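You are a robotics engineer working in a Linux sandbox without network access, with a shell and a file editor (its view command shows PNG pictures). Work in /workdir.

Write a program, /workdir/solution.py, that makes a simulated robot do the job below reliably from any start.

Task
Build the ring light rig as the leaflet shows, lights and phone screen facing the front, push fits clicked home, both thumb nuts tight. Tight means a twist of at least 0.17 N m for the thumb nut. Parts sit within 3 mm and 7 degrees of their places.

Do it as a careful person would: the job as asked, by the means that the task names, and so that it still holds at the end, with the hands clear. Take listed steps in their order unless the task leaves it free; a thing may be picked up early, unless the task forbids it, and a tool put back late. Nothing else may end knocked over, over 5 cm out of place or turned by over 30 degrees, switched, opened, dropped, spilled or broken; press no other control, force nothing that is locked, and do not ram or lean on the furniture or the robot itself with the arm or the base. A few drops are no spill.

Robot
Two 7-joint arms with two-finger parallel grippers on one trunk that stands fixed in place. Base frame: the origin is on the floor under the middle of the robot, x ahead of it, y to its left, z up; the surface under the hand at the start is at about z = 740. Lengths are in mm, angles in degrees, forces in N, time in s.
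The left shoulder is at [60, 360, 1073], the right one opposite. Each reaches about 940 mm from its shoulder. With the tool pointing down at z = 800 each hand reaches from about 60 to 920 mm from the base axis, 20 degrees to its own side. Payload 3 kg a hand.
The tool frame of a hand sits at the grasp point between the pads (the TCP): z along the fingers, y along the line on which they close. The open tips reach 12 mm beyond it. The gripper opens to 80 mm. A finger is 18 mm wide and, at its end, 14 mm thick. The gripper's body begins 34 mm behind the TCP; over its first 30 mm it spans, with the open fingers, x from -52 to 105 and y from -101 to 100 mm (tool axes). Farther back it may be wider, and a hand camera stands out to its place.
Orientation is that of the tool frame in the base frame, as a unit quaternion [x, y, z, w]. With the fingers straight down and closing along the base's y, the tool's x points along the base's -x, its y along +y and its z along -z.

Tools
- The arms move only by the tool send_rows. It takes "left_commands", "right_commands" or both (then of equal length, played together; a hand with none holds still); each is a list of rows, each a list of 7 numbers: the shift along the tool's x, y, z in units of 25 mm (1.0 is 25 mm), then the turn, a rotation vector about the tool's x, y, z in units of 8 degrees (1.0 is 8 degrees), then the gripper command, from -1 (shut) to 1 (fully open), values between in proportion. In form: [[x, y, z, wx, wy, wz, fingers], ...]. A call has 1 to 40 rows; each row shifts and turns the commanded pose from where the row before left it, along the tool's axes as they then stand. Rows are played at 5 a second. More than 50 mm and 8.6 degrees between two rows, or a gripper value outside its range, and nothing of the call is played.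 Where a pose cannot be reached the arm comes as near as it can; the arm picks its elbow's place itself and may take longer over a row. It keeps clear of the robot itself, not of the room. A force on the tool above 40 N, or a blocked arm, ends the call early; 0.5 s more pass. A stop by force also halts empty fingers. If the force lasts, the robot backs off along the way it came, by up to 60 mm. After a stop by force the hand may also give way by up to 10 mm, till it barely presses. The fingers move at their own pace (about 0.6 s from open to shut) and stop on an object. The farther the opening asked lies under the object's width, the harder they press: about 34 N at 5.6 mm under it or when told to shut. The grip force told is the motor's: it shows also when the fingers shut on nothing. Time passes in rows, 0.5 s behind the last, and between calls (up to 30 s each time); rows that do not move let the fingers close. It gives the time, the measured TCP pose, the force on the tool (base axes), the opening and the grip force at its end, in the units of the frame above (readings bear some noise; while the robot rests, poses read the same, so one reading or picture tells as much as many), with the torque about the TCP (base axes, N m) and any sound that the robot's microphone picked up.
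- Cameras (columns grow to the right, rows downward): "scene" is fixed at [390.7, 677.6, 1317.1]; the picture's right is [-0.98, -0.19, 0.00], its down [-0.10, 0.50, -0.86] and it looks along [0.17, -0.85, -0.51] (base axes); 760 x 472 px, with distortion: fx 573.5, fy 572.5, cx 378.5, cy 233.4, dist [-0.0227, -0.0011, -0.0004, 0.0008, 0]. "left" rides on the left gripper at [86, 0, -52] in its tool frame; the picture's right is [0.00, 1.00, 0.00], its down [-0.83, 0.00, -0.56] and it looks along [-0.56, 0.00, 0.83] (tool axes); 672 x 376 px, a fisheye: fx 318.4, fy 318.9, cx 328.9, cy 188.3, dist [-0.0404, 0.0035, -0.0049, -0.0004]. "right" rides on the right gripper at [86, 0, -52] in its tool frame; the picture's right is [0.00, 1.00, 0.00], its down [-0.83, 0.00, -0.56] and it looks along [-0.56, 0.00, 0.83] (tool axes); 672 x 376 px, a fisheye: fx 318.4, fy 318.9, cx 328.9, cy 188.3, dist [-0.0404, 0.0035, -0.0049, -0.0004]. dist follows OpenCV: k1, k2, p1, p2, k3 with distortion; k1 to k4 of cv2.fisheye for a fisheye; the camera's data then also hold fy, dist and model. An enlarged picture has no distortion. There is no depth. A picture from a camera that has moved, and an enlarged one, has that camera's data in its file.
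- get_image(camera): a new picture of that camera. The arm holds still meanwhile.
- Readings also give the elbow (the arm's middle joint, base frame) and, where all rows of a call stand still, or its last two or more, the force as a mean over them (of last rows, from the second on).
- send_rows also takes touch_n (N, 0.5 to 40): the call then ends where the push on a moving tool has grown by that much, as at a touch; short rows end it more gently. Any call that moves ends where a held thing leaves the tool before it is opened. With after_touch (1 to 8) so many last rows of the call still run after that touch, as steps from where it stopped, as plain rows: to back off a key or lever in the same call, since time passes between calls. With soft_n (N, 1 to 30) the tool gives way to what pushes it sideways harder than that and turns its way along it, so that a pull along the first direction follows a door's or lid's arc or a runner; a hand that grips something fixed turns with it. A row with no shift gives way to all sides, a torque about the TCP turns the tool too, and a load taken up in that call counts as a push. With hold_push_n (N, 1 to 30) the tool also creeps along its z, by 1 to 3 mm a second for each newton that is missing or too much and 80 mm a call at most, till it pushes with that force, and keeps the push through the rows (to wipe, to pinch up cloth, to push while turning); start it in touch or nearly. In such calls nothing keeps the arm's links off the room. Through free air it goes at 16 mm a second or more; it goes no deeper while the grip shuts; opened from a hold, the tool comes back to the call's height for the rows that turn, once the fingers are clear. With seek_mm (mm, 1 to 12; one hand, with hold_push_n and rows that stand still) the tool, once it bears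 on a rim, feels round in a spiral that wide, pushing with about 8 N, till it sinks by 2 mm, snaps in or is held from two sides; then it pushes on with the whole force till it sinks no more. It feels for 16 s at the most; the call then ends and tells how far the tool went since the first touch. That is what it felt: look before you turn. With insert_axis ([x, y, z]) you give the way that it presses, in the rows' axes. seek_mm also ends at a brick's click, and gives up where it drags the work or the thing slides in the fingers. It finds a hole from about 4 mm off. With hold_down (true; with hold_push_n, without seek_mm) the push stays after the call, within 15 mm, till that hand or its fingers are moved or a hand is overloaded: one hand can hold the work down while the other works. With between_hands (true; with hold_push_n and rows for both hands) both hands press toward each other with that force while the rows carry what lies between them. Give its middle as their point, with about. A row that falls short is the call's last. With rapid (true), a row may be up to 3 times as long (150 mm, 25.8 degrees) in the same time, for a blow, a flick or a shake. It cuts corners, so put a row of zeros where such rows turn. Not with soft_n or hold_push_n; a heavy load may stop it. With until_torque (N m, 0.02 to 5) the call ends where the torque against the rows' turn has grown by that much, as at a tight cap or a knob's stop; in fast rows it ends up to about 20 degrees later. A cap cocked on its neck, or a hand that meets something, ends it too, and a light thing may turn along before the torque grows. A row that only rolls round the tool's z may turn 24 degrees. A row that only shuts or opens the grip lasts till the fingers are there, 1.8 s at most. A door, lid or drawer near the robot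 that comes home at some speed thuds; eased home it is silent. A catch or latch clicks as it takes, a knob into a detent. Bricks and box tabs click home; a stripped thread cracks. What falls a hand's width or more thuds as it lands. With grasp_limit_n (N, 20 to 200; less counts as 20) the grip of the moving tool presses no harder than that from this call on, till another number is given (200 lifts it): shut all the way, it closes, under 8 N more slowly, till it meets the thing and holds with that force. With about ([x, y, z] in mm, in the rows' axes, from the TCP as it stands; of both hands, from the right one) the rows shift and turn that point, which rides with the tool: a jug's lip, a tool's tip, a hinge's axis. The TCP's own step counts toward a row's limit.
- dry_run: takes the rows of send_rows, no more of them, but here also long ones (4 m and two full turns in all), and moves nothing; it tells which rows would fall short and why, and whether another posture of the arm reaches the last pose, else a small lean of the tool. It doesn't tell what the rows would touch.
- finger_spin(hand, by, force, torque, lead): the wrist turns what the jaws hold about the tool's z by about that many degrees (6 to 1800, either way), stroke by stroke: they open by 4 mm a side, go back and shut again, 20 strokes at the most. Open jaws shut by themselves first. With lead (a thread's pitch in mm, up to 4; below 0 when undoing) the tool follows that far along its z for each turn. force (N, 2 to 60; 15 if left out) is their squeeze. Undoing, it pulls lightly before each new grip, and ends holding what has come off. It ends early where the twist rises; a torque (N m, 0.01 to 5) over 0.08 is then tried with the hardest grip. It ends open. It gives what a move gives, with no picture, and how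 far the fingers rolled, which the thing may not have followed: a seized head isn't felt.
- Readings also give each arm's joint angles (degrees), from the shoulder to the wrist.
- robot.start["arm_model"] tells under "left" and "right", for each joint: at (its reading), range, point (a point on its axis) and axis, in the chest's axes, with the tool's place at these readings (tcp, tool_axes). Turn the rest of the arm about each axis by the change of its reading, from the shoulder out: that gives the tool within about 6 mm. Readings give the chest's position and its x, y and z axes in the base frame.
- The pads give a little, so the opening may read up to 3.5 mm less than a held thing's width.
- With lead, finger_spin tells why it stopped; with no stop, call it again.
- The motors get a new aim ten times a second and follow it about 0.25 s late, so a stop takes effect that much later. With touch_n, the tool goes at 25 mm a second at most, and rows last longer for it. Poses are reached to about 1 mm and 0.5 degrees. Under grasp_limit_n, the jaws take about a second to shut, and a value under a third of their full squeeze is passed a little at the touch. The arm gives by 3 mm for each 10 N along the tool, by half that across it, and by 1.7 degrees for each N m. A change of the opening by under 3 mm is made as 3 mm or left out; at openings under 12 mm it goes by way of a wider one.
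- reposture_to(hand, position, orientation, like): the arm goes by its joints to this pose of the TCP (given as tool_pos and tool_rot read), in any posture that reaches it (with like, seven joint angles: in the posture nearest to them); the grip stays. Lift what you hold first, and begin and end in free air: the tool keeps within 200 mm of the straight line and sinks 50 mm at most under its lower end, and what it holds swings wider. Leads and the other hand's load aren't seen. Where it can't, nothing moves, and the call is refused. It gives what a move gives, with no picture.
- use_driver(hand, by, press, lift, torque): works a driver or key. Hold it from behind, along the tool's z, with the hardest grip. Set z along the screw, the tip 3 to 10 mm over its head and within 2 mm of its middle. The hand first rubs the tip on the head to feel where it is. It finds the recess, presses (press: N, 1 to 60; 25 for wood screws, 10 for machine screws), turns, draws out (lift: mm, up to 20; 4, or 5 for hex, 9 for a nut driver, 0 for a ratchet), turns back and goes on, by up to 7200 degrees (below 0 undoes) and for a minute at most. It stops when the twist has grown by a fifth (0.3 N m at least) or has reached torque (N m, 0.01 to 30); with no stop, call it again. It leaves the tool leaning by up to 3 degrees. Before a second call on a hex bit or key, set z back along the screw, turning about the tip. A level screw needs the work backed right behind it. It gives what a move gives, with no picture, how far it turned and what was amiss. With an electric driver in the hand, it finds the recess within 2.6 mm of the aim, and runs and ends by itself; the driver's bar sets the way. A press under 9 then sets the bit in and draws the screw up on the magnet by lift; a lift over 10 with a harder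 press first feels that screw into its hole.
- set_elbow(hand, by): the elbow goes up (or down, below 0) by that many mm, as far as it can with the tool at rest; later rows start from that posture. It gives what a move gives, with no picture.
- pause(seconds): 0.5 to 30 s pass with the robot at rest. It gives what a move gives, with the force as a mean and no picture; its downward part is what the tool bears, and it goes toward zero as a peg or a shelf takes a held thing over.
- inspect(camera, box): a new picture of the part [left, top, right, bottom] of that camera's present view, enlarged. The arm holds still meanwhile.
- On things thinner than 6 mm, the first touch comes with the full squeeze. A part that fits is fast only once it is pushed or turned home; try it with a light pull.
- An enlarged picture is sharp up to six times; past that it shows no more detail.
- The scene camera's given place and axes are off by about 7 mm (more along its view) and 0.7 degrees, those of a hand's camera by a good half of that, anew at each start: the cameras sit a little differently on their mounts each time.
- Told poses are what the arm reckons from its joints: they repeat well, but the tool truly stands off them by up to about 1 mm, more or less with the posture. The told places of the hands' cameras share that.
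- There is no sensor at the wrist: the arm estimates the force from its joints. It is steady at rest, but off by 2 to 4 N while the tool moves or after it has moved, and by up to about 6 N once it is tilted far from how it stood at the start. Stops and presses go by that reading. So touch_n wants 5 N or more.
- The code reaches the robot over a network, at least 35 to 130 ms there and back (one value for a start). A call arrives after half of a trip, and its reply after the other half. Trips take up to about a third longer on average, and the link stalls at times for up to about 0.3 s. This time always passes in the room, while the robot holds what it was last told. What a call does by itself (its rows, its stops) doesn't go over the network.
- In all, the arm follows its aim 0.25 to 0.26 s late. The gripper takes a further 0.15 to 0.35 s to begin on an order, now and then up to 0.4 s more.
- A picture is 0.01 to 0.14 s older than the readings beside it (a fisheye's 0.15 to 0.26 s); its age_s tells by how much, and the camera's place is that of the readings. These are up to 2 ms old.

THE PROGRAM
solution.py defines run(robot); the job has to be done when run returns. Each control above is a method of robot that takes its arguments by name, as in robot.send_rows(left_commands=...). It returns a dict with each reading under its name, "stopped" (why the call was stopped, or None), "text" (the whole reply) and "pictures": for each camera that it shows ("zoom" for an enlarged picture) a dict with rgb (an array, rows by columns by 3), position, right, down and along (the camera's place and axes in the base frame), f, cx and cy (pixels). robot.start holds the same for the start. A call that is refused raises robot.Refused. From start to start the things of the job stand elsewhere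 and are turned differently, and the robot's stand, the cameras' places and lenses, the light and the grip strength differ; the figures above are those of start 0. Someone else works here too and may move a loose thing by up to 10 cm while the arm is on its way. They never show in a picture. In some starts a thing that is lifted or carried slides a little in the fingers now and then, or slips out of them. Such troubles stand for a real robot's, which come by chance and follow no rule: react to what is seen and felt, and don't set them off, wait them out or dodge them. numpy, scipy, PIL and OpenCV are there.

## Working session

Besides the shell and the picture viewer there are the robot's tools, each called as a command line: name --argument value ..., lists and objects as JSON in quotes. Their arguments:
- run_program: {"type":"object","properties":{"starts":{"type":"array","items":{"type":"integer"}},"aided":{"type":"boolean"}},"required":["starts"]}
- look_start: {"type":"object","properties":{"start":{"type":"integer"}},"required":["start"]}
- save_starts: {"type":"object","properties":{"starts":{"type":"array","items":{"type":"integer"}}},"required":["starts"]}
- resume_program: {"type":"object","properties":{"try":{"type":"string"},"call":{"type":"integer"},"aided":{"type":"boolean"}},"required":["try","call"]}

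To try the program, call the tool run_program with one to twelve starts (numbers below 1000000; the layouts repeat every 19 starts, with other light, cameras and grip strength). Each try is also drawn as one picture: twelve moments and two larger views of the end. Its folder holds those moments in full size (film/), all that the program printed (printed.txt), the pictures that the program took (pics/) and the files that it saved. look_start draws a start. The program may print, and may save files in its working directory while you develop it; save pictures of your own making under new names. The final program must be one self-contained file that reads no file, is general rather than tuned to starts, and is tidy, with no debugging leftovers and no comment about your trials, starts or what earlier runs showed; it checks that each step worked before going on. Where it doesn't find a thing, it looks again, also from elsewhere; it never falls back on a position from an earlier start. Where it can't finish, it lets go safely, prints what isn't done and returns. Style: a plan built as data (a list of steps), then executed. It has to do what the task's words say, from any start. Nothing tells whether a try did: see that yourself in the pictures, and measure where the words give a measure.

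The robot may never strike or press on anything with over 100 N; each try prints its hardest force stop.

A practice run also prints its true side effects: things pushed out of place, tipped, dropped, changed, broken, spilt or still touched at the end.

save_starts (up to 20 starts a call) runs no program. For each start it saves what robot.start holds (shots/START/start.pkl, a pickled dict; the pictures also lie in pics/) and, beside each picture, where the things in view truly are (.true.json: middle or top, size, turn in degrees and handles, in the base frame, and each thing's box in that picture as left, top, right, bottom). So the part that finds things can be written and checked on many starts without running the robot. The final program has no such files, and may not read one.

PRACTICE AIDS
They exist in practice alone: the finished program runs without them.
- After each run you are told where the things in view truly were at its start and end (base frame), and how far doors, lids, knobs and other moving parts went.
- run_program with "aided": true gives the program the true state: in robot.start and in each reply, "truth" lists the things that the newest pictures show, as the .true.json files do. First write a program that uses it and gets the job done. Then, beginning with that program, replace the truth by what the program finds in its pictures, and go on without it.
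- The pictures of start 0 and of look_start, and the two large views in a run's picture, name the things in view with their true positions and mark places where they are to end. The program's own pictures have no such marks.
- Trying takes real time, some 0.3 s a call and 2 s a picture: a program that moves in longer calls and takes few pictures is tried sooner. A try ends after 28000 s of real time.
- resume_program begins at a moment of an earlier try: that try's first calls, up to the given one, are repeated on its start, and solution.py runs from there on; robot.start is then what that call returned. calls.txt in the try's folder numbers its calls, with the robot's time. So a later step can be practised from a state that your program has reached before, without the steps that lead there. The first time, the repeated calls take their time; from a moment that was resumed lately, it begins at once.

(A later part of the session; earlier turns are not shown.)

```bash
    if Dev.resume:
        if k<Dev.resume['step']: return True
        restore(cell,Dev.resume); Dev.pics=Dev.resume['pics']; cell.moving=True; Dev.resume=None
    if Dev.stop is not None and k>Dev.stop: return True
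    trace(f"===== step {k} {step.part} (cpu {time.process_time():.0f})")
    pickle.dump(dict(state_of(cell),step=k),open(f'state{k}.pkl','wb'))
class Proxy:
    def __init__(s,robot):
        s.r=robot; s.Refused=robot.Refused; s.start=dict(robot.start)
        if Dev.resume: s.start={**Dev.resume['start'],**Dev.resume['reading']}; Dev.calls=Dev.resume['calls']
        Dev.start={k:v for k,v in s.start.items() if k not in('pictures','truth','text')}
    def __getattr__(s,name):
        def f(**a):
            Dev.calls+=1; r=getattr(s.r,name)(**a)
            if r.get('truth'): Dev.truth=r['truth']+[t for t in Dev.truth if t['name'] not in [u['name'] for u in r['truth']]]
            return r
        return f
_run=run
def run(robot): _run(Proxy(robot))
E
cat > dev/build.py <<'E'
"""build.py final | dev [stop=K] [resume=runs/xxx/stateK.pkl] [extra=file] [raw=0]"""
import sys,glob,re,pickle,base64,zlib
opt=dict(a.split('=') for a in sys.argv[2:])
s=''.join(open(f).read() for f in sorted(glob.glob('/workdir/src/*.py')))
if sys.argv[1]=='final':
    s=''.join(l for l in s.splitlines(True) if not l.rstrip().endswith('# dev'))
else:
    s+='\n\n'+open('/workdir/dev/hook.py').read()
    if 'stop' in opt: s+=f"Dev.stop={opt['stop']}\n"
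    if 'raw' in opt: s+=f"Dev.raw={opt['raw']}\n"
    if 'resume' in opt:
        b=open(opt['resume'],'rb').read(); print('resume at call',pickle.loads(b)['calls'])
        s+=f"Dev.resume=pickle.loads(zlib.decompress(base64.b64decode({base64.b64encode(zlib.compress(b))!r})))\n"
    if 'extra' in opt: s+=open(opt['extra']).read()
compile(s,'solution','exec'); open('/workdir/solution.py','w').write(s); print(len(s.splitlines()),'lines')
E
cat > dev/mock.py <<'E'
"""kinematic dry run of the whole plan: perception is stubbed with the truth"""
import os,sys,types,time
os.makedirs('/tmp/mock',exist_ok=True); sys.path.insert(0,'/workdir/dev')
import lib
from lib import *
G=lib.__dict__
exec(open('/workdir/dev/hook.py').read(),G); os.chdir('/tmp/mock')
NAME={'weighted base':'base','pink phone':'phone','square column':'column','thumb nut':'first thumb nut'}
VERB='-v' in sys.argv
class Robot:
    class Refused(Exception): pass
    def __init__(s,st):
        s.start=st; s.rd={k:v for k,v in st.items() if k not in('pictures','truth')}; s.K={h:Kinematics(st,h) for h in SIDES}; s.n=0; s.reps=0
    def put(s,h,T,q):
        q,ok=s.K[h].solve(T[None],q,20,relax=0.0)
        if not ok[0]: print('  !! unreachable',h,T[:3,3])
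        s.rd[h+'_tool_pos']=T[:3,3].tolist(); s.rd[h+'_tool_rot']=Rotation.from_matrix(T[:3,:3]).as_quat().tolist(); s.rd[h+'_joint angles']=q[0].tolist()
    def out(s,dt): s.n+=1; s.rd['clock']+=dt; return dict(s.rd,stopped=None,text='')
    def reposture_to(s,hand,position,orientation,like):
        s.reps+=1; s.put(hand,pose(position,Rotation.from_quat(orientation).as_matrix()),np.array(like)); return s.out(3)
    def pause(s,seconds): return s.out(seconds)
    def finger_spin(s,**k): return dict(s.out(10),stopped='tight')
    def send_rows(s,touch_n=None,**k):
        for h in SIDES:
            rows=k.get(h+'_commands')
            if rows:
                T=pose(s.rd[h+'_tool_pos'],Rotation.from_quat(s.rd[h+'_tool_rot']).as_matrix())
                for r in rows: T=T@from_twist(np.r_[np.array(r[:3])*25,np.array(r[3:6])*8])
                s.put(h,T,np.array(s.rd[h+'_joint angles'])); w=(rows[-1][6]+1)*40
                s.rd[h+'_grip_width']=w if w>0 else Robot.width; n=len(rows)
        return s.out(0.6+0.2*n)
_take=Arm.take
def take(self,thing,width): Robot.width=width-1; _take(self,thing,width)
Arm.take=take
def check(cell,step):
    p=cell.things[step.part]; p.pose=cell.things[step.host].pose@shift(*step.seat); p.mounted=True
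_ho=G['hand_over']
def ho(g,t): print('  handover',t.thing.name); return _ho(g,t)
def fit_stub(guesses,*a,**k): return Fit([g.pose for g in guesses],np.ones(len(guesses)),None)
_fit=G['fit']
def setup(n):
    st,views,truth=load_survey(n); G['fit']=_fit
    table=find_table(views); k=leaflet(); leaf=Search(k,views,[],table).at_rest(table,shake=(3,.4))
    def explore(cell):
        look_from(cell,LOOKOUTS)
        for t in truth:
            m=NAME.get(t['name'],t['name'])
            if cell.things[m].pose is not None: m='second thumb nut'
            k=cell.things[m].kind; T=true_pose(t,k)
            if k.round and t['tilt']>45: T=min([T@turn(Z,a) for a in range(0,360,5)],key=lambda A:abs(A[2,0]))
            cell.things[m].pose=T
        cell.things['leaflet'].pose=leaf; cell.table=table; cell.unexplored=[]
    G.update(explore=explore,fit=fit_stub)
    return st
Arm.look=lambda s,p=None:None
G.update(locate=lambda a,t:True,measure=lambda *a:True,check=check,hand_over=ho,trace_look=lambda *a:0,both_look=lambda *a:[])
if not VERB: G.update(trace_call=lambda *a:0,trace=lambda t:print(t,end='; ') if 'base at' in t else 0)
if __name__=='__main__':
    for n in [int(a) for a in sys.argv[1:] if a!='-v']:
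        r=Robot(setup(n)); t0=time.time(); print('== start',n)
        G['run'](r); print('\ndone: calls',r.n,'repostures',r.reps,'clock %.0f cpu %.0f'%(r.rd['clock'],time.time()-t0))
E
cd dev && (timeout 550 python3 mock.py 0 1 > o1.txt 2>&1 & timeout 550 python3 mock.py 4 5 > o2.txt 2>&1; wait; cat o1.txt o2.txt | cut -c1-700 | tail -40)
```

```text
== start 0
base at [ 615. -230.  -90.]: 4090.1; base at [ 540.  235. -120.]: 2049.5; base at [540. 235. -60.]: 2057.2; base at [555. 250. -90.]: 3012.9; base at [ 495.  250. -105.]: 1068.5; base at [510. 265. -75.]: 1065.4; base at [870. 175. -60.]: 2003.1; base at [885. 160. -90.]: 2003.7; base at [ 585.  280. -105.]: 1073.7; base at [1005. -125.  -90.]: 2000.0; base at [1005. -200.  -90.]: 2000.0; base at [1005.  -50.  -90.]: 2000.0; microphone holder: the right arm finds no clear way
microphone holder: the right arm finds no clear way
microphone holder: the right arm finds no clear way
Not done: microphone holder

done: calls 57 repostures 26 clock 128 cpu 61
== start 1
base at [ 670. -220.  -90.]: 39.5; base at [ 685. -235. -120.]: 33.9; base at [ 685. -220.  -60.]: 36.8; base at [ 730. -220. -105.]: 32.3; base at [ 715. -250.  -75.]: 34.2; base at [ 760. -235.  -60.]: 39.3; base at [ 745. -265. -120.]: 33.0; base at [ 775. -220.  -90.]: 38.6; base at [ 700. -280. -105.]: 32.6; base at [ 775. -280.  -75.]: 61.7; base at [ 775. -295. -105.]: 38.1; base at [ 745. -310.  -60.]: 49.6; base at [640. 110. -75.]: 31.9; base at [ 625.   80. -120.]: 1008.5; 
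done: calls 200 repostures 86 clock 467 cpu 69
== start 4
base at [ 710. -125.  -75.]: 56.6; base at [ 710. -125. -120.]: 1049.8; base at [ 710.  -80. -105.]: 1006.4; base at [740. -95. -60.]: 1004.5; base at [ 755. -125.  -90.]: 49.0; base at [ 785. -125. -120.]: 50.1; base at [ 785. -155.  -60.]: 1012.1; base at [ 800. -110.  -75.]: 64.1; base at [680. -65. -75.]: 1003.7; base at [ 815. -155. -105.]: 1047.9; base at [ 830. -170.  -75.]: 69.0; base at [ 845. -125.  -90.]: 53.2; base at [ 845. -110.  -60.]: 1015.0; base at [ 665. -140. -105.]: 1005.7; 
done: calls 183 repostures 69 clock 415 cpu 56
== start 5
base at [ 600. -140. -105.]: 3021.9; base at [ 630. -140.  -75.]: 3016.6; base at [ 660. -155. -120.]: 2019.8; base at [ 675. -140.  -60.]: 3015.1; base at [ 675. -155.  -90.]: 2025.3; base at [ 600. -170.  -60.]: 2019.6; base at [ 705. -125. -105.]: 2018.0; base at [ 705. -185.  -75.]: 2022.3; base at [ 600. -185.  -90.]: 2045.7; base at [ 705. -110.  -75.]: 2039.1; base at [ 585. -185. -120.]: 2018.2; base at [ 510. -440.  -90.]: 2022.6; base at [ 570.  265. -105.]: 1025.7; base at [555. 265. -75.]: 2004.8; microphone: no hand can get the microphone to its place
microphone: no hand can get the microphone to its place
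microphone: no hand can get the microphone to its place
Not done: microphone

done: calls 123 repostures 58 clock 295 cpu 70
```

```bash
cd /workdir && ls && wc -l src/*.py dev/*.py
```

```text
dev
pics
runs
shots
solution.py
src
start0
    27 src/00_header.py
   219 src/10_geometry.py
   177 src/20_parts.py
   173 src/30_views.py
   210 src/35_finding.py
   160 src/40_kinematics.py
   171 src/50_cell.py
   294 src/60_planning.py
   161 src/65_looking.py
   237 src/70_skills.py
    52 src/80_plan.py
     1 dev/armlit.py
    52 dev/ba.py
    28 dev/ba0.py
    17 dev/ba1.py
    61 dev/base.py
    15 dev/build.py
    73 dev/dims.py
    17 dev/e1.py
    27 dev/e2.py
    34 dev/e3.py
    32 dev/e4.py
    44 dev/e5.py
    31 dev/e6.py
    17 dev/e7.py
    13 dev/e8.py
    14 dev/g1.py
   218 dev/geometry_ba.py
     2 dev/head.py
    76 dev/hook.py
    22 dev/k1.py
     7 dev/k2.py
    31 dev/lib.py
    61 dev/mock.py
    11 dev/mont.py
    31 dev/t1.py
    20 dev/t2.py
    30 dev/t3.py
    17 dev/t4.py
    25 dev/t5.py
    11 dev/t6.py
    18 dev/t7.py
    26 dev/t8.py
    13 dev/tri.py
   149 dev/views_ba.py
  3125 total
```

```bash
cd /workdir && cat src/00_header.py src/10_geometry.py src/20_parts.py
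```

```text
"""Builds the ring light rig with two arms.

The hand cameras find the parts by colour and measure them by fitting their shapes to the pictures' edges.
Grasps, handovers and ways through the air are planned against everything that was found. PLAN, at the end
of this file, lists the leaflet's steps; run() carries them out, checks each one and repeats it if it failed.
"""

import copy
import itertools
from collections import namedtuple
from functools import cached_property

import cv2
import numpy as np
from scipy.sparse.csgraph import dijkstra
from scipy.spatial import ConvexHull
from scipy.spatial.distance import cdist
from scipy.spatial.transform import Rotation

TABLE = 740.0
SIDES = ("left", "right")


class Trouble(Exception):
    """Something did not go as planned; the step can be tried again."""


# ---------------------------------------------------------------------------------------------
# Geometry: poses are 4 x 4 matrices, lengths are in mm, angles in degrees
# ---------------------------------------------------------------------------------------------

X, Y, Z = np.eye(3)


def unit(v):
    v = np.asarray(v, float)
    return v / np.maximum(np.linalg.norm(v, axis=-1, keepdims=True), 1e-12)


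def pose(position=(0, 0, 0), rotation=np.eye(3)):
    T = np.eye(4)
    T[:3, :3], T[:3, 3] = rotation, position
    return T


def shift(x=0.0, y=0.0, z=0.0):
    return pose((x, y, z))


def turn(axis, degrees=1.0):
    return pose(rotation=cv2.Rodrigues(np.radians(degrees) * np.asarray(axis, float))[0])


inverse = np.linalg.inv


def apply(T, points):
    """Points moved by a pose, or by each of a stack of poses."""
    moved = np.asarray(points) @ np.swapaxes(T[..., :3, :3], -1, -2)
    return moved + (T[..., None, :3, 3] if np.ndim(points) > 1 else T[..., :3, 3])


def axes(z, y):
    """The rotation with this z axis whose y axis is nearest to y."""
    z = unit(z)
    y = unit(y - z * np.dot(y, z))
    return np.column_stack([np.cross(y, z), y, z])


def from_twist(v):
    """The pose of a shift (mm) and a rotation vector (degrees)."""
    return pose(v[:3], turn(v[3:])[:3, :3])


def rotation_vectors(R):
    """The rotation vectors (radians) of many rotations that fall short of a half turn."""
    skew = (R - R.transpose(0, 2, 1))[:, [2, 0, 1], [1, 2, 0]] / 2
    return unit(skew) * np.arctan2(np.linalg.norm(skew, axis=1), (np.trace(R, axis1=1, axis2=2) - 1) / 2)[:, None]


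def to_twist(T):
    return np.r_[T[:3, 3], Rotation.from_matrix(T[:3, :3]).as_rotvec(degrees=True)]


def apart(A, B):
    """The distance and the angle between two poses."""
    v = to_twist(inverse(A) @ B)
    return np.linalg.norm(v[:3]), np.linalg.norm(v[3:])


def angle_between(a, b):
    return np.degrees(np.arccos(np.clip(np.dot(unit(a), unit(b)), -1, 1)))


def align(a, b):
    """The least turn that takes direction a to direction b."""
    axis = np.cross(unit(a), unit(b))
    if np.linalg.norm(axis) < 1e-9:
        axis = np.cross(a, X if abs(unit(a)[0]) < 0.9 else Y)
    return turn(unit(axis), angle_between(a, b))


class Solid:
    """A convex body, lofted through rings that have equally many points."""

    def __init__(self, rings, colour, crease=35):
        rings = np.asarray(rings, float)
        levels, n = rings.shape[:2]
        self.points, self.colour = rings.reshape(-1, 3), colour
        index = lambda i, j: i * n + j % n
        self.faces = [[index(i, j), index(i, j + 1), index(i + 1, j + 1), index(i + 1, j)]
                      for i in range(levels - 1) for j in range(n)]
        self.faces += [list(range(n)), list(range((levels - 1) * n, levels * n))]
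        middle, planes = self.points.mean(0), []
        for face in self.faces:
            corners = self.points[face]
            normal = unit(np.cross(corners, np.roll(corners, -1, 0)).sum(0))
            normal *= np.sign(normal @ (corners.mean(0) - middle))
            planes.append(np.r_[normal, -(self.points @ normal).max()])
        self.planes = np.array(planes)
        cap = len(self.faces) - 2
        self.edges = [(index(i, j), index(i, j + 1), index(i - 1, j) if i else cap,
                       index(i, j) if i < levels - 1 else cap + 1) for i in range(levels) for j in range(n)]
        self.edges += [(index(i, j), index(i + 1, j), index(i, j - 1), index(i, j))
                       for i in range(levels - 1) for j in range(n)]
        self.crease = np.cos(np.radians(crease))


def outline(half_x, half_y, radius=0.0, steps=1):
    """A rectangle about the origin, its corners rounded."""
    points = []
    for k, (sx, sy) in enumerate([(1, 1), (-1, 1), (-1, -1), (1, -1)]):
        for a in np.radians(90 * k + np.linspace(0, 90, steps + 1)) if radius else [0]:
            points.append([sx * (half_x - radius) + radius * np.cos(a), sy * (half_y - radius) + radius * np.sin(a)])
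    return np.array(points)


def circle(radius, n=32):
    a = np.radians(360 / n * np.arange(n))
    return radius * np.column_stack([np.cos(a), np.sin(a)])


def level(points, z, x=0.0, y=0.0):
    return np.column_stack([points + (x, y), np.full(len(points), float(z))])


def box(xs, ys, zs, colour, bevel=0.0):
    x, y, half_x, half_y = np.mean(xs), np.mean(ys), np.ptp(xs) / 2, np.ptp(ys) / 2
    if not bevel:
        return Solid([level(outline(half_x, half_y), z, x, y) for z in zs], colour)
    rim, side = outline(half_x - bevel, half_y - bevel, 0.1), outline(half_x, half_y, bevel)
    rings = [(rim, zs[0]), (side, zs[0] + bevel), (side, zs[1] - bevel), (rim, zs[1])]
    return Solid([level(ring, z, x, y) for ring, z in rings], colour, crease=70)


def peg(half, zs, colour, x=0.0, y=0.0):
    rings = [(half, zs[0]), (half, zs[1] - 2), (half - 1.5, zs[1])]
    return Solid([level(outline(h, h), z, x, y) for h, z in rings], colour)


def lathe(profile, colour, x=0.0, y=0.0, n=32, crease=35):
    return Solid([level(circle(r, n), z, x, y) for r, z in profile], colour, crease)


def upright(points, y):
    """Points of the x-z plane at this y."""
    return np.column_stack([points[:, 0], np.full(len(points), float(y)), points[:, 1]])


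class Shape:
    """A rigid thing: convex solids, and marks (closed lines on its faces, with the face's normal)."""

    def __init__(self, solids, marks=(), step=2.0):
        self.solids = solids
        self.points = np.vstack([s.points for s in solids])
        self.low, self.high = self.points.min(0), self.points.max(0)
        self.middle = (self.low + self.high) / 2
        self.radius = np.linalg.norm(self.points - self.middle, axis=1).max()
        self.planes = np.vstack([s.planes for s in solids])
        self.first = np.cumsum([0] + [len(s.planes) for s in solids])[:-1]
        lines = [(s.points[i], s.points[j], s.planes[a, :3], s.planes[b, :3], s.planes[a, :3] @ s.planes[b, :3] < s.crease, k)
                 for k, s in enumerate(solids) for i, j, a, b in s.edges]
        lines += [(p, q, normal, normal, True, -1) for loop, normal in marks for p, q in zip(loop, np.roll(loop, -1, 0))]
        start, end, normal_a, normal_b, sharp, owner = (np.array(column) for column in zip(*lines))
        length = np.linalg.norm(end - start, axis=1)
        count = np.where(length < 0.15 * step, 0, np.ceil(length / step)).astype(int)
        line = np.repeat(np.arange(len(count)), count)
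        along = np.concatenate([(np.arange(c) + 0.5) / max(c, 1) for c in count])
        at = start[line] + along[:, None] * (end - start)[line]
        keep = owner[line] < 0
        keep[~keep] = self._exposed(at[~keep], normal_a[line][~keep], normal_b[line][~keep], owner[line][~keep])
        line = line[keep]
        self.edge, self.share = at[keep], length[line] / count[line] / step
        self.tangent, self.sharp = unit(end - start)[line], sharp[line]
        self.normal_a, self.normal_b = normal_a[line], normal_b[line]
        self.spacing = 1.5 * step
        self._cover(self.spacing)

    def _exposed(self, at, normal_a, normal_b, owner):
        """Edge points that do not lie on a joint between two solids of one colour."""
        colours = np.array([s.colour for s in self.solids])
        alike = colours[owner][:, None] == colours
        inward_a = unit(normal_a * np.sum(normal_a * normal_b, 1, keepdims=True) - normal_b)
        inward_b = unit(normal_b * np.sum(normal_a * normal_b, 1, keepdims=True) - normal_a)
        covered_a = self.depths(at + 0.05 * normal_a + 0.2 * inward_a) < 0
        covered_b = self.depths(at + 0.05 * normal_b + 0.2 * inward_b) < 0
        later = owner[:, None] < np.arange(len(colours))
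        return ~((covered_a | covered_b) & (alike | later)).any(1) & ~(covered_a.any(1) & covered_b.any(1))

    def _cover(self, step):
        """Spreads points evenly over the outer surface."""
        skin, normals, colours, count = [], [], [], 0.0
        for solid in self.solids:
            for face, plane in zip(solid.faces, solid.planes):
                a = solid.points[face].mean(0)
                for b, c in zip(solid.points[face], np.roll(solid.points[face], -1, 0)):
                    new = count + np.linalg.norm(np.cross(b - a, c - a)) / 2 / step ** 2
                    for k in range(int(count), int(new)):
                        u, v = k * 0.754877666 % 1, k * 0.569840291 % 1
                        u, v = (u, v) if u + v < 1 else (1 - u, 1 - v)
                        skin.append(a + u * (b - a) + v * (c - a))
                        normals.append(plane[:3])
                        colours.append(solid.colour)
                    count = new
        skin, normals = np.array(skin), np.array(normals)
        outer = self.distance(skin + 0.01 * normals) > 0
        self.skin, self.skin_normal, self.skin_colour = skin[outer], normals[outer], np.array(colours)[outer]

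    def depths(self, points):
        return np.maximum.reduceat(points @ self.planes[:, :3].T + self.planes[:, 3], self.first, axis=1)

    def distance(self, points):
        """A lower bound of the points' distance from the shape; negative inside."""
        return self.depths(points).min(1)

    def hides(self, points, eye):
        """Whether the shape stands between each point and the eye."""
        near = points @ self.planes[:, :3].T + self.planes[:, 3]
        slope = self.planes[:, :3] @ eye + self.planes[:, 3] - near
        slope[np.abs(slope) < 1e-9] = 1e-9
        cut = -near / slope
        enter = np.maximum.reduceat(np.where(slope < 0, cut, 0), self.first, axis=1)
        leave = np.minimum.reduceat(np.where(slope > 0, cut, 1), self.first, axis=1)
        return (np.maximum(enter, 0) < np.minimum(leave, 1)).any(1)


# ---------------------------------------------------------------------------------------------
# The parts. Each has its own frame: z up and the front toward -y, as it sits in the finished rig
# ---------------------------------------------------------------------------------------------

Pinch = namedtuple("Pinch", "centre across width cost", defaults=[0.0])
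Grasps = namedtuple("Grasps", "poses widths costs")


class Kind:
    """What is known of a kind of thing: its shape, into how many equal turns about z it is symmetric,
    where the fingers may pinch it, and a hull to keep clear of."""

    def __init__(self, shape, turns=1, pinches=(), hull=None, rests=None, squash=5, light=True):
        self.shape, self.hull, self.pinches = shape, hull or shape, pinches
        self.symmetry = np.array([turn(Z, 360 * k / turns) for k in range(turns)])
        self.round = turns > 4
        self.weight_at, self.squash, self.light = shape.skin.mean(0), squash, light
        if rests is not None:
            self.rests = rests

    def twin(self, T, near):
        """Of the poses that its symmetry makes the same as T, the one that is turned most like `near`."""
        twins = T @ self.symmetry
        return twins[np.argmax(np.sum(twins[:, :3, :3] * near[:3, :3], (1, 2)))]

    @cached_property
    def rests(self):
        """The poses in which it can lie still on the plane z = 0."""
        hull, found = ConvexHull(self.shape.points), []
        for plane in hull.equations[np.argsort(-(hull.equations[:, :3] @ self.weight_at + hull.equations[:, 3]))]:
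            alike = lambda d: (abs(angle_between(d, Z) - angle_between(plane[:3], Z)) if self.round else
                               min(angle_between(S[:3, :3] @ d, plane[:3]) for S in self.symmetry)) < 12
            down = np.array([0, np.hypot(*plane[:2]), plane[2]]) if self.round else plane[:3]
            T = shift(z=-plane[3]) @ align(down, -Z)
            points, weight = apply(T, self.shape.points), apply(T, self.weight_at)
            foot = ConvexHull(points[points[:, 2] < 0.6, :2]).equations
            inset = -np.max(foot[:, :2] @ weight[:2] + foot[:, 2])
            if inset > (0 if self.round else 0.1 * weight[2]) and not any(alike(d) for d, _ in found):
                found.append((plane[:3], T))
        return [T for _, T in found]

    @cached_property
    def grasps(self):
        """Tool poses in the thing's frame (but for its symmetry) in which the hand is clear of it."""
        found = []
        for pinch in self.pinches:
            across = unit(pinch.across)
            first = unit(np.cross(across, np.cross(Z if abs(across[2]) < 0.99 else X, across)))
            for lean, side, back in itertools.product(range(0, 360, 15), (1, -1), (0, 3, 6, 9)):
                T = pose(pinch.centre, axes(turn(across, lean)[:3, :3] @ first, side * across)) @ shift(z=-back)
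                found.append((T, pinch.width, pinch.cost + 0.1 * back))
        grasps = Grasps(*map(np.array, zip(*found)))
        centres, radii = hand_balls(grasps.poses, np.minimum(grasps.widths + 8, 80))
        return pick_out(grasps, clearance(centres, radii, [(self.hull, np.eye(4))], 2) > 0.5)

    @cached_property
    def outer_points(self):
        """A few hundred points that stand for it when it is carried."""
        corners = np.unique(np.round(self.hull.points / 3), axis=0, return_index=True)[1]
        return np.vstack([self.hull.points[corners], self.hull.skin[::max(1, len(self.hull.skin) // 250)]])


def pick_out(table, rows):
    """These rows of a tuple of equally long arrays."""
    return type(table)(*(column[rows] for column in table))


def square_mark(half, z, facing):
    return level(outline(half, half), z), facing * Z


def round_mark(radius, z, facing, x=0.0):
    return level(circle(radius), z, x), facing * Z


def base():
    slab = Solid([level(outline(90 - inset, 70 - inset, 24.5 - inset, 4), z) for inset, z in
                  [(1.5, 0), (0, 1.5), (0, 18.5), (1.5, 20)]], "black", crease=70)
    text = box((-40, 40), (-61, -43), (20, 20.02), "print")
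    shape = Shape([slab, peg(8, (20, 42), "steel", y=10), text], step=4)
    return Kind(shape, rests=[np.eye(4)], light=False, pinches=[Pinch((0, 10, 34), X, 16), Pinch((0, 10, 34), Y, 16)])


def column():
    shape = Shape([box((-12, 12), (-12, 12), (0, 90), "steel"), peg(7, (90, 124), "steel")], [square_mark(9, 0, -1)])
    return Kind(shape, turns=4, pinches=[
        Pinch((0, 0, 105), X, 14), Pinch((0, 0, 74), X, 24, 0.2), Pinch((0, 0, 45), X, 24, 0.4)])


def bar():
    solids = [box((-145, 145), (-18, 18), (0, 12), "grey"), box((-14, 14), (-66, -18), (0, 12), "grey"),
              peg(7, (12, 30), "steel", y=-52)]
    solids += [lathe([(2.7, 12), (2.7, 31)], "steel", x=x, n=12) for x in (-70, 70)]
    solids += [box((95 * s, 145 * s), (15 * t, 18 * t), (12, 16), "grey") for s in (-1, 1) for t in (-1, 1)]
    pinches = [Pinch((s * x, 0, 7), Y, 36, cost) for s in (-1, 1) for x, cost in [(28, 0), (48, 0.5), (110, 3)]]
    return Kind(Shape(solids, [square_mark(7.3, 12, 1), square_mark(7.3, 0, -1)], step=3),
                pinches=pinches + [Pinch((0, -33, 7), X, 28, 0.6), Pinch((0, 8, 6), Z, 12, 3)])


def holder():
    shape = Shape([box((-75, 14), (-14, 14), (0, 6), "red"), lathe([(15.2, 6), (15.2, 32)], "red", x=-56)],
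                  [square_mark(3.55, 6, 1), square_mark(3.55, 0, -1), round_mark(11.6, 32, 1, -56)])
    return Kind(shape, pinches=[
        Pinch((-56, 0, 19), Y, 30), Pinch((-56, 0, 20), X, 30, 0.5), Pinch((-18, 0, 4), Y, 28, 2), Pinch((-14, 0, 3), Z, 6, 1), Pinch((-56, 0, 16), Z, 32, 1)])


def fill_light():
    solids = [box((-14, 74.5), (-14, 14), (0, 6), "black"), box((35.5, 81.5), (-13, 13), (6, 52), "black", 1.6),
              box((37.5, 79.5), (-13.1, -13), (8.5, 49), "print")]
    return Kind(Shape(solids, [square_mark(3.55, 6, 1), square_mark(3.55, 0, -1)]), pinches=[
        Pinch((50, 0, 36), Y, 26), Pinch((68, 0, 36), Y, 26, 0.4), Pinch((58.5, 0, 32), X, 46, 0.8),
        Pinch((56, 0, 26), Z, 52, 1), Pinch((14, 0, 3), Z, 6, 1.5)])


def thumb_nut():
    shape = Shape([lathe([(9, 0), (9, 4)], "yellow", n=12), lathe([(13.3, 4), (13.3, 16)], "yellow")],
                  [round_mark(3.3, 16, 1), round_mark(3.3, 0, -1)])
    return Kind(shape, turns=12, pinches=[Pinch((0, 0, 12), X, 25), Pinch((7, 0, 8), Z, 16, 1)])


def microphone():
    shape = Shape([lathe([(9.7, 0), (10.9, 1.2), (10.9, 46)], "black", crease=60),
                   lathe([(10.9, 46), (10.9, 68), (8.5, 71)], "steel", crease=70)])
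    return Kind(shape, turns=12, pinches=[
        Pinch((0, 0, 52), X, 22), Pinch((0, 0, 43), X, 22, 0.1), Pinch((0, 0, 15), X, 22, 0.5)])


def foam():
    shape = Shape([lathe([(18.9, 0), (18.9, 26), (18.2, 34), (15, 40), (10.5, 44), (4, 46)], "yellow", crease=70)],
                  [round_mark(13, 0, -1)])
    return Kind(shape, turns=12, pinches=[Pinch((0, 0, 24), X, 37), Pinch((0, 0, 12), X, 37, 0.5)], squash=14)


def ring_light():
    def band(n, layers):
        spokes = circle(1, n)
        pieces = [np.array([a * 53.2, a * 79.3, b * 79.3, b * 53.2]) + (0, 105.7) for a, b in zip(spokes, np.roll(spokes, 1, 0))]
        return [Solid([upright(piece, y) for y in ys], colour) for piece in pieces for ys, colour in layers]

    stem = box((-12, 12), (-12, 12), (0, 32), "black")
    shape = Shape([stem] + band(32, [((-4, 12), "black"), ((-12, -4), "white")]), [square_mark(8.4, 0, -1)], step=4)
    pinches = []
    for spoke in circle(1, 12):
        outward = np.array([spoke[0], 0, spoke[1]])
        centre = 66 * outward + (0, 0, 105.7)
        pinches += [Pinch(centre, across, width, abs(centre[0]) / 100 + centre[2] / 300) for across, width in [(outward, 26), (Y, 24)]]
    return Kind(shape, pinches=pinches, hull=Shape([stem] + band(16, [((-12, 12), "black")]), step=4))


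def cradle():
    shape = Shape([box((-14, 14), (-14, 14), (0, 20), "blue"), box((-39.5, 39.5), (-9, 9), (20, 54), "blue")],
                  [square_mark(8.4, 0, -1), (level(outline(36.5, 6), 54), Z)])
    return Kind(shape, turns=2, pinches=[
        Pinch((0, -3, 7), X, 28), Pinch((0, 3, 7), X, 28), Pinch((0, 0, 10), Y, 28, 0.3), Pinch((0, 0, 40), Y, 18),
        Pinch((27, 0, 40), Y, 18, 0.8), Pinch((27, 0, 37), Z, 34, 1)])


def phone():
    solids = [box((-35, 35), (-4.5, 4.5), (0, 142), "pink", 2), box((-32, 32), (-4.6, -4.5), (3.5, 138), "black")]
    kind = Kind(Shape(solids, [(upright(circle(3, 12) + (0, 133), -4.7), -Y)], step=3), pinches=[
        Pinch((0, 0, 128), Y, 9), Pinch((0, 0, 120), X, 70, 0.5), Pinch((0, 0, 85), X, 70, 0.5), Pinch((0, 0, 14), Y, 9, 1),
        Pinch((22, 0, 85), Y, 9, 1), Pinch((-22, 0, 85), Y, 9, 1)])
    kind.rests = [shift(z=12), shift(z=4.5) @ turn(X, -90), shift(z=4.5) @ turn(X, 90)]
    return kind


def phone_rest():
    return Kind(Shape([box((-50, 50), (-30, 30), (0, 12), "wood"), box((-44, 44), (-13, 13), (12, 30), "wood")], step=3), rests=[np.eye(4)])


def leaflet():
    prism = lambda side, colour: Solid([[(x, y, z) for y, z in side] for x in (-210, 210)], colour)
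    sheet, stand = [(-96, 0), (-95, 0), (57, 265), (56, 265)], [(-95, 0), (96, 0), (57, 265)]
    return Kind(Shape([prism(sheet, "paper")], step=8), rests=[np.eye(4)],
                hull=Shape([prism(sheet, "paper"), prism(stand, "paper")], step=20))
```

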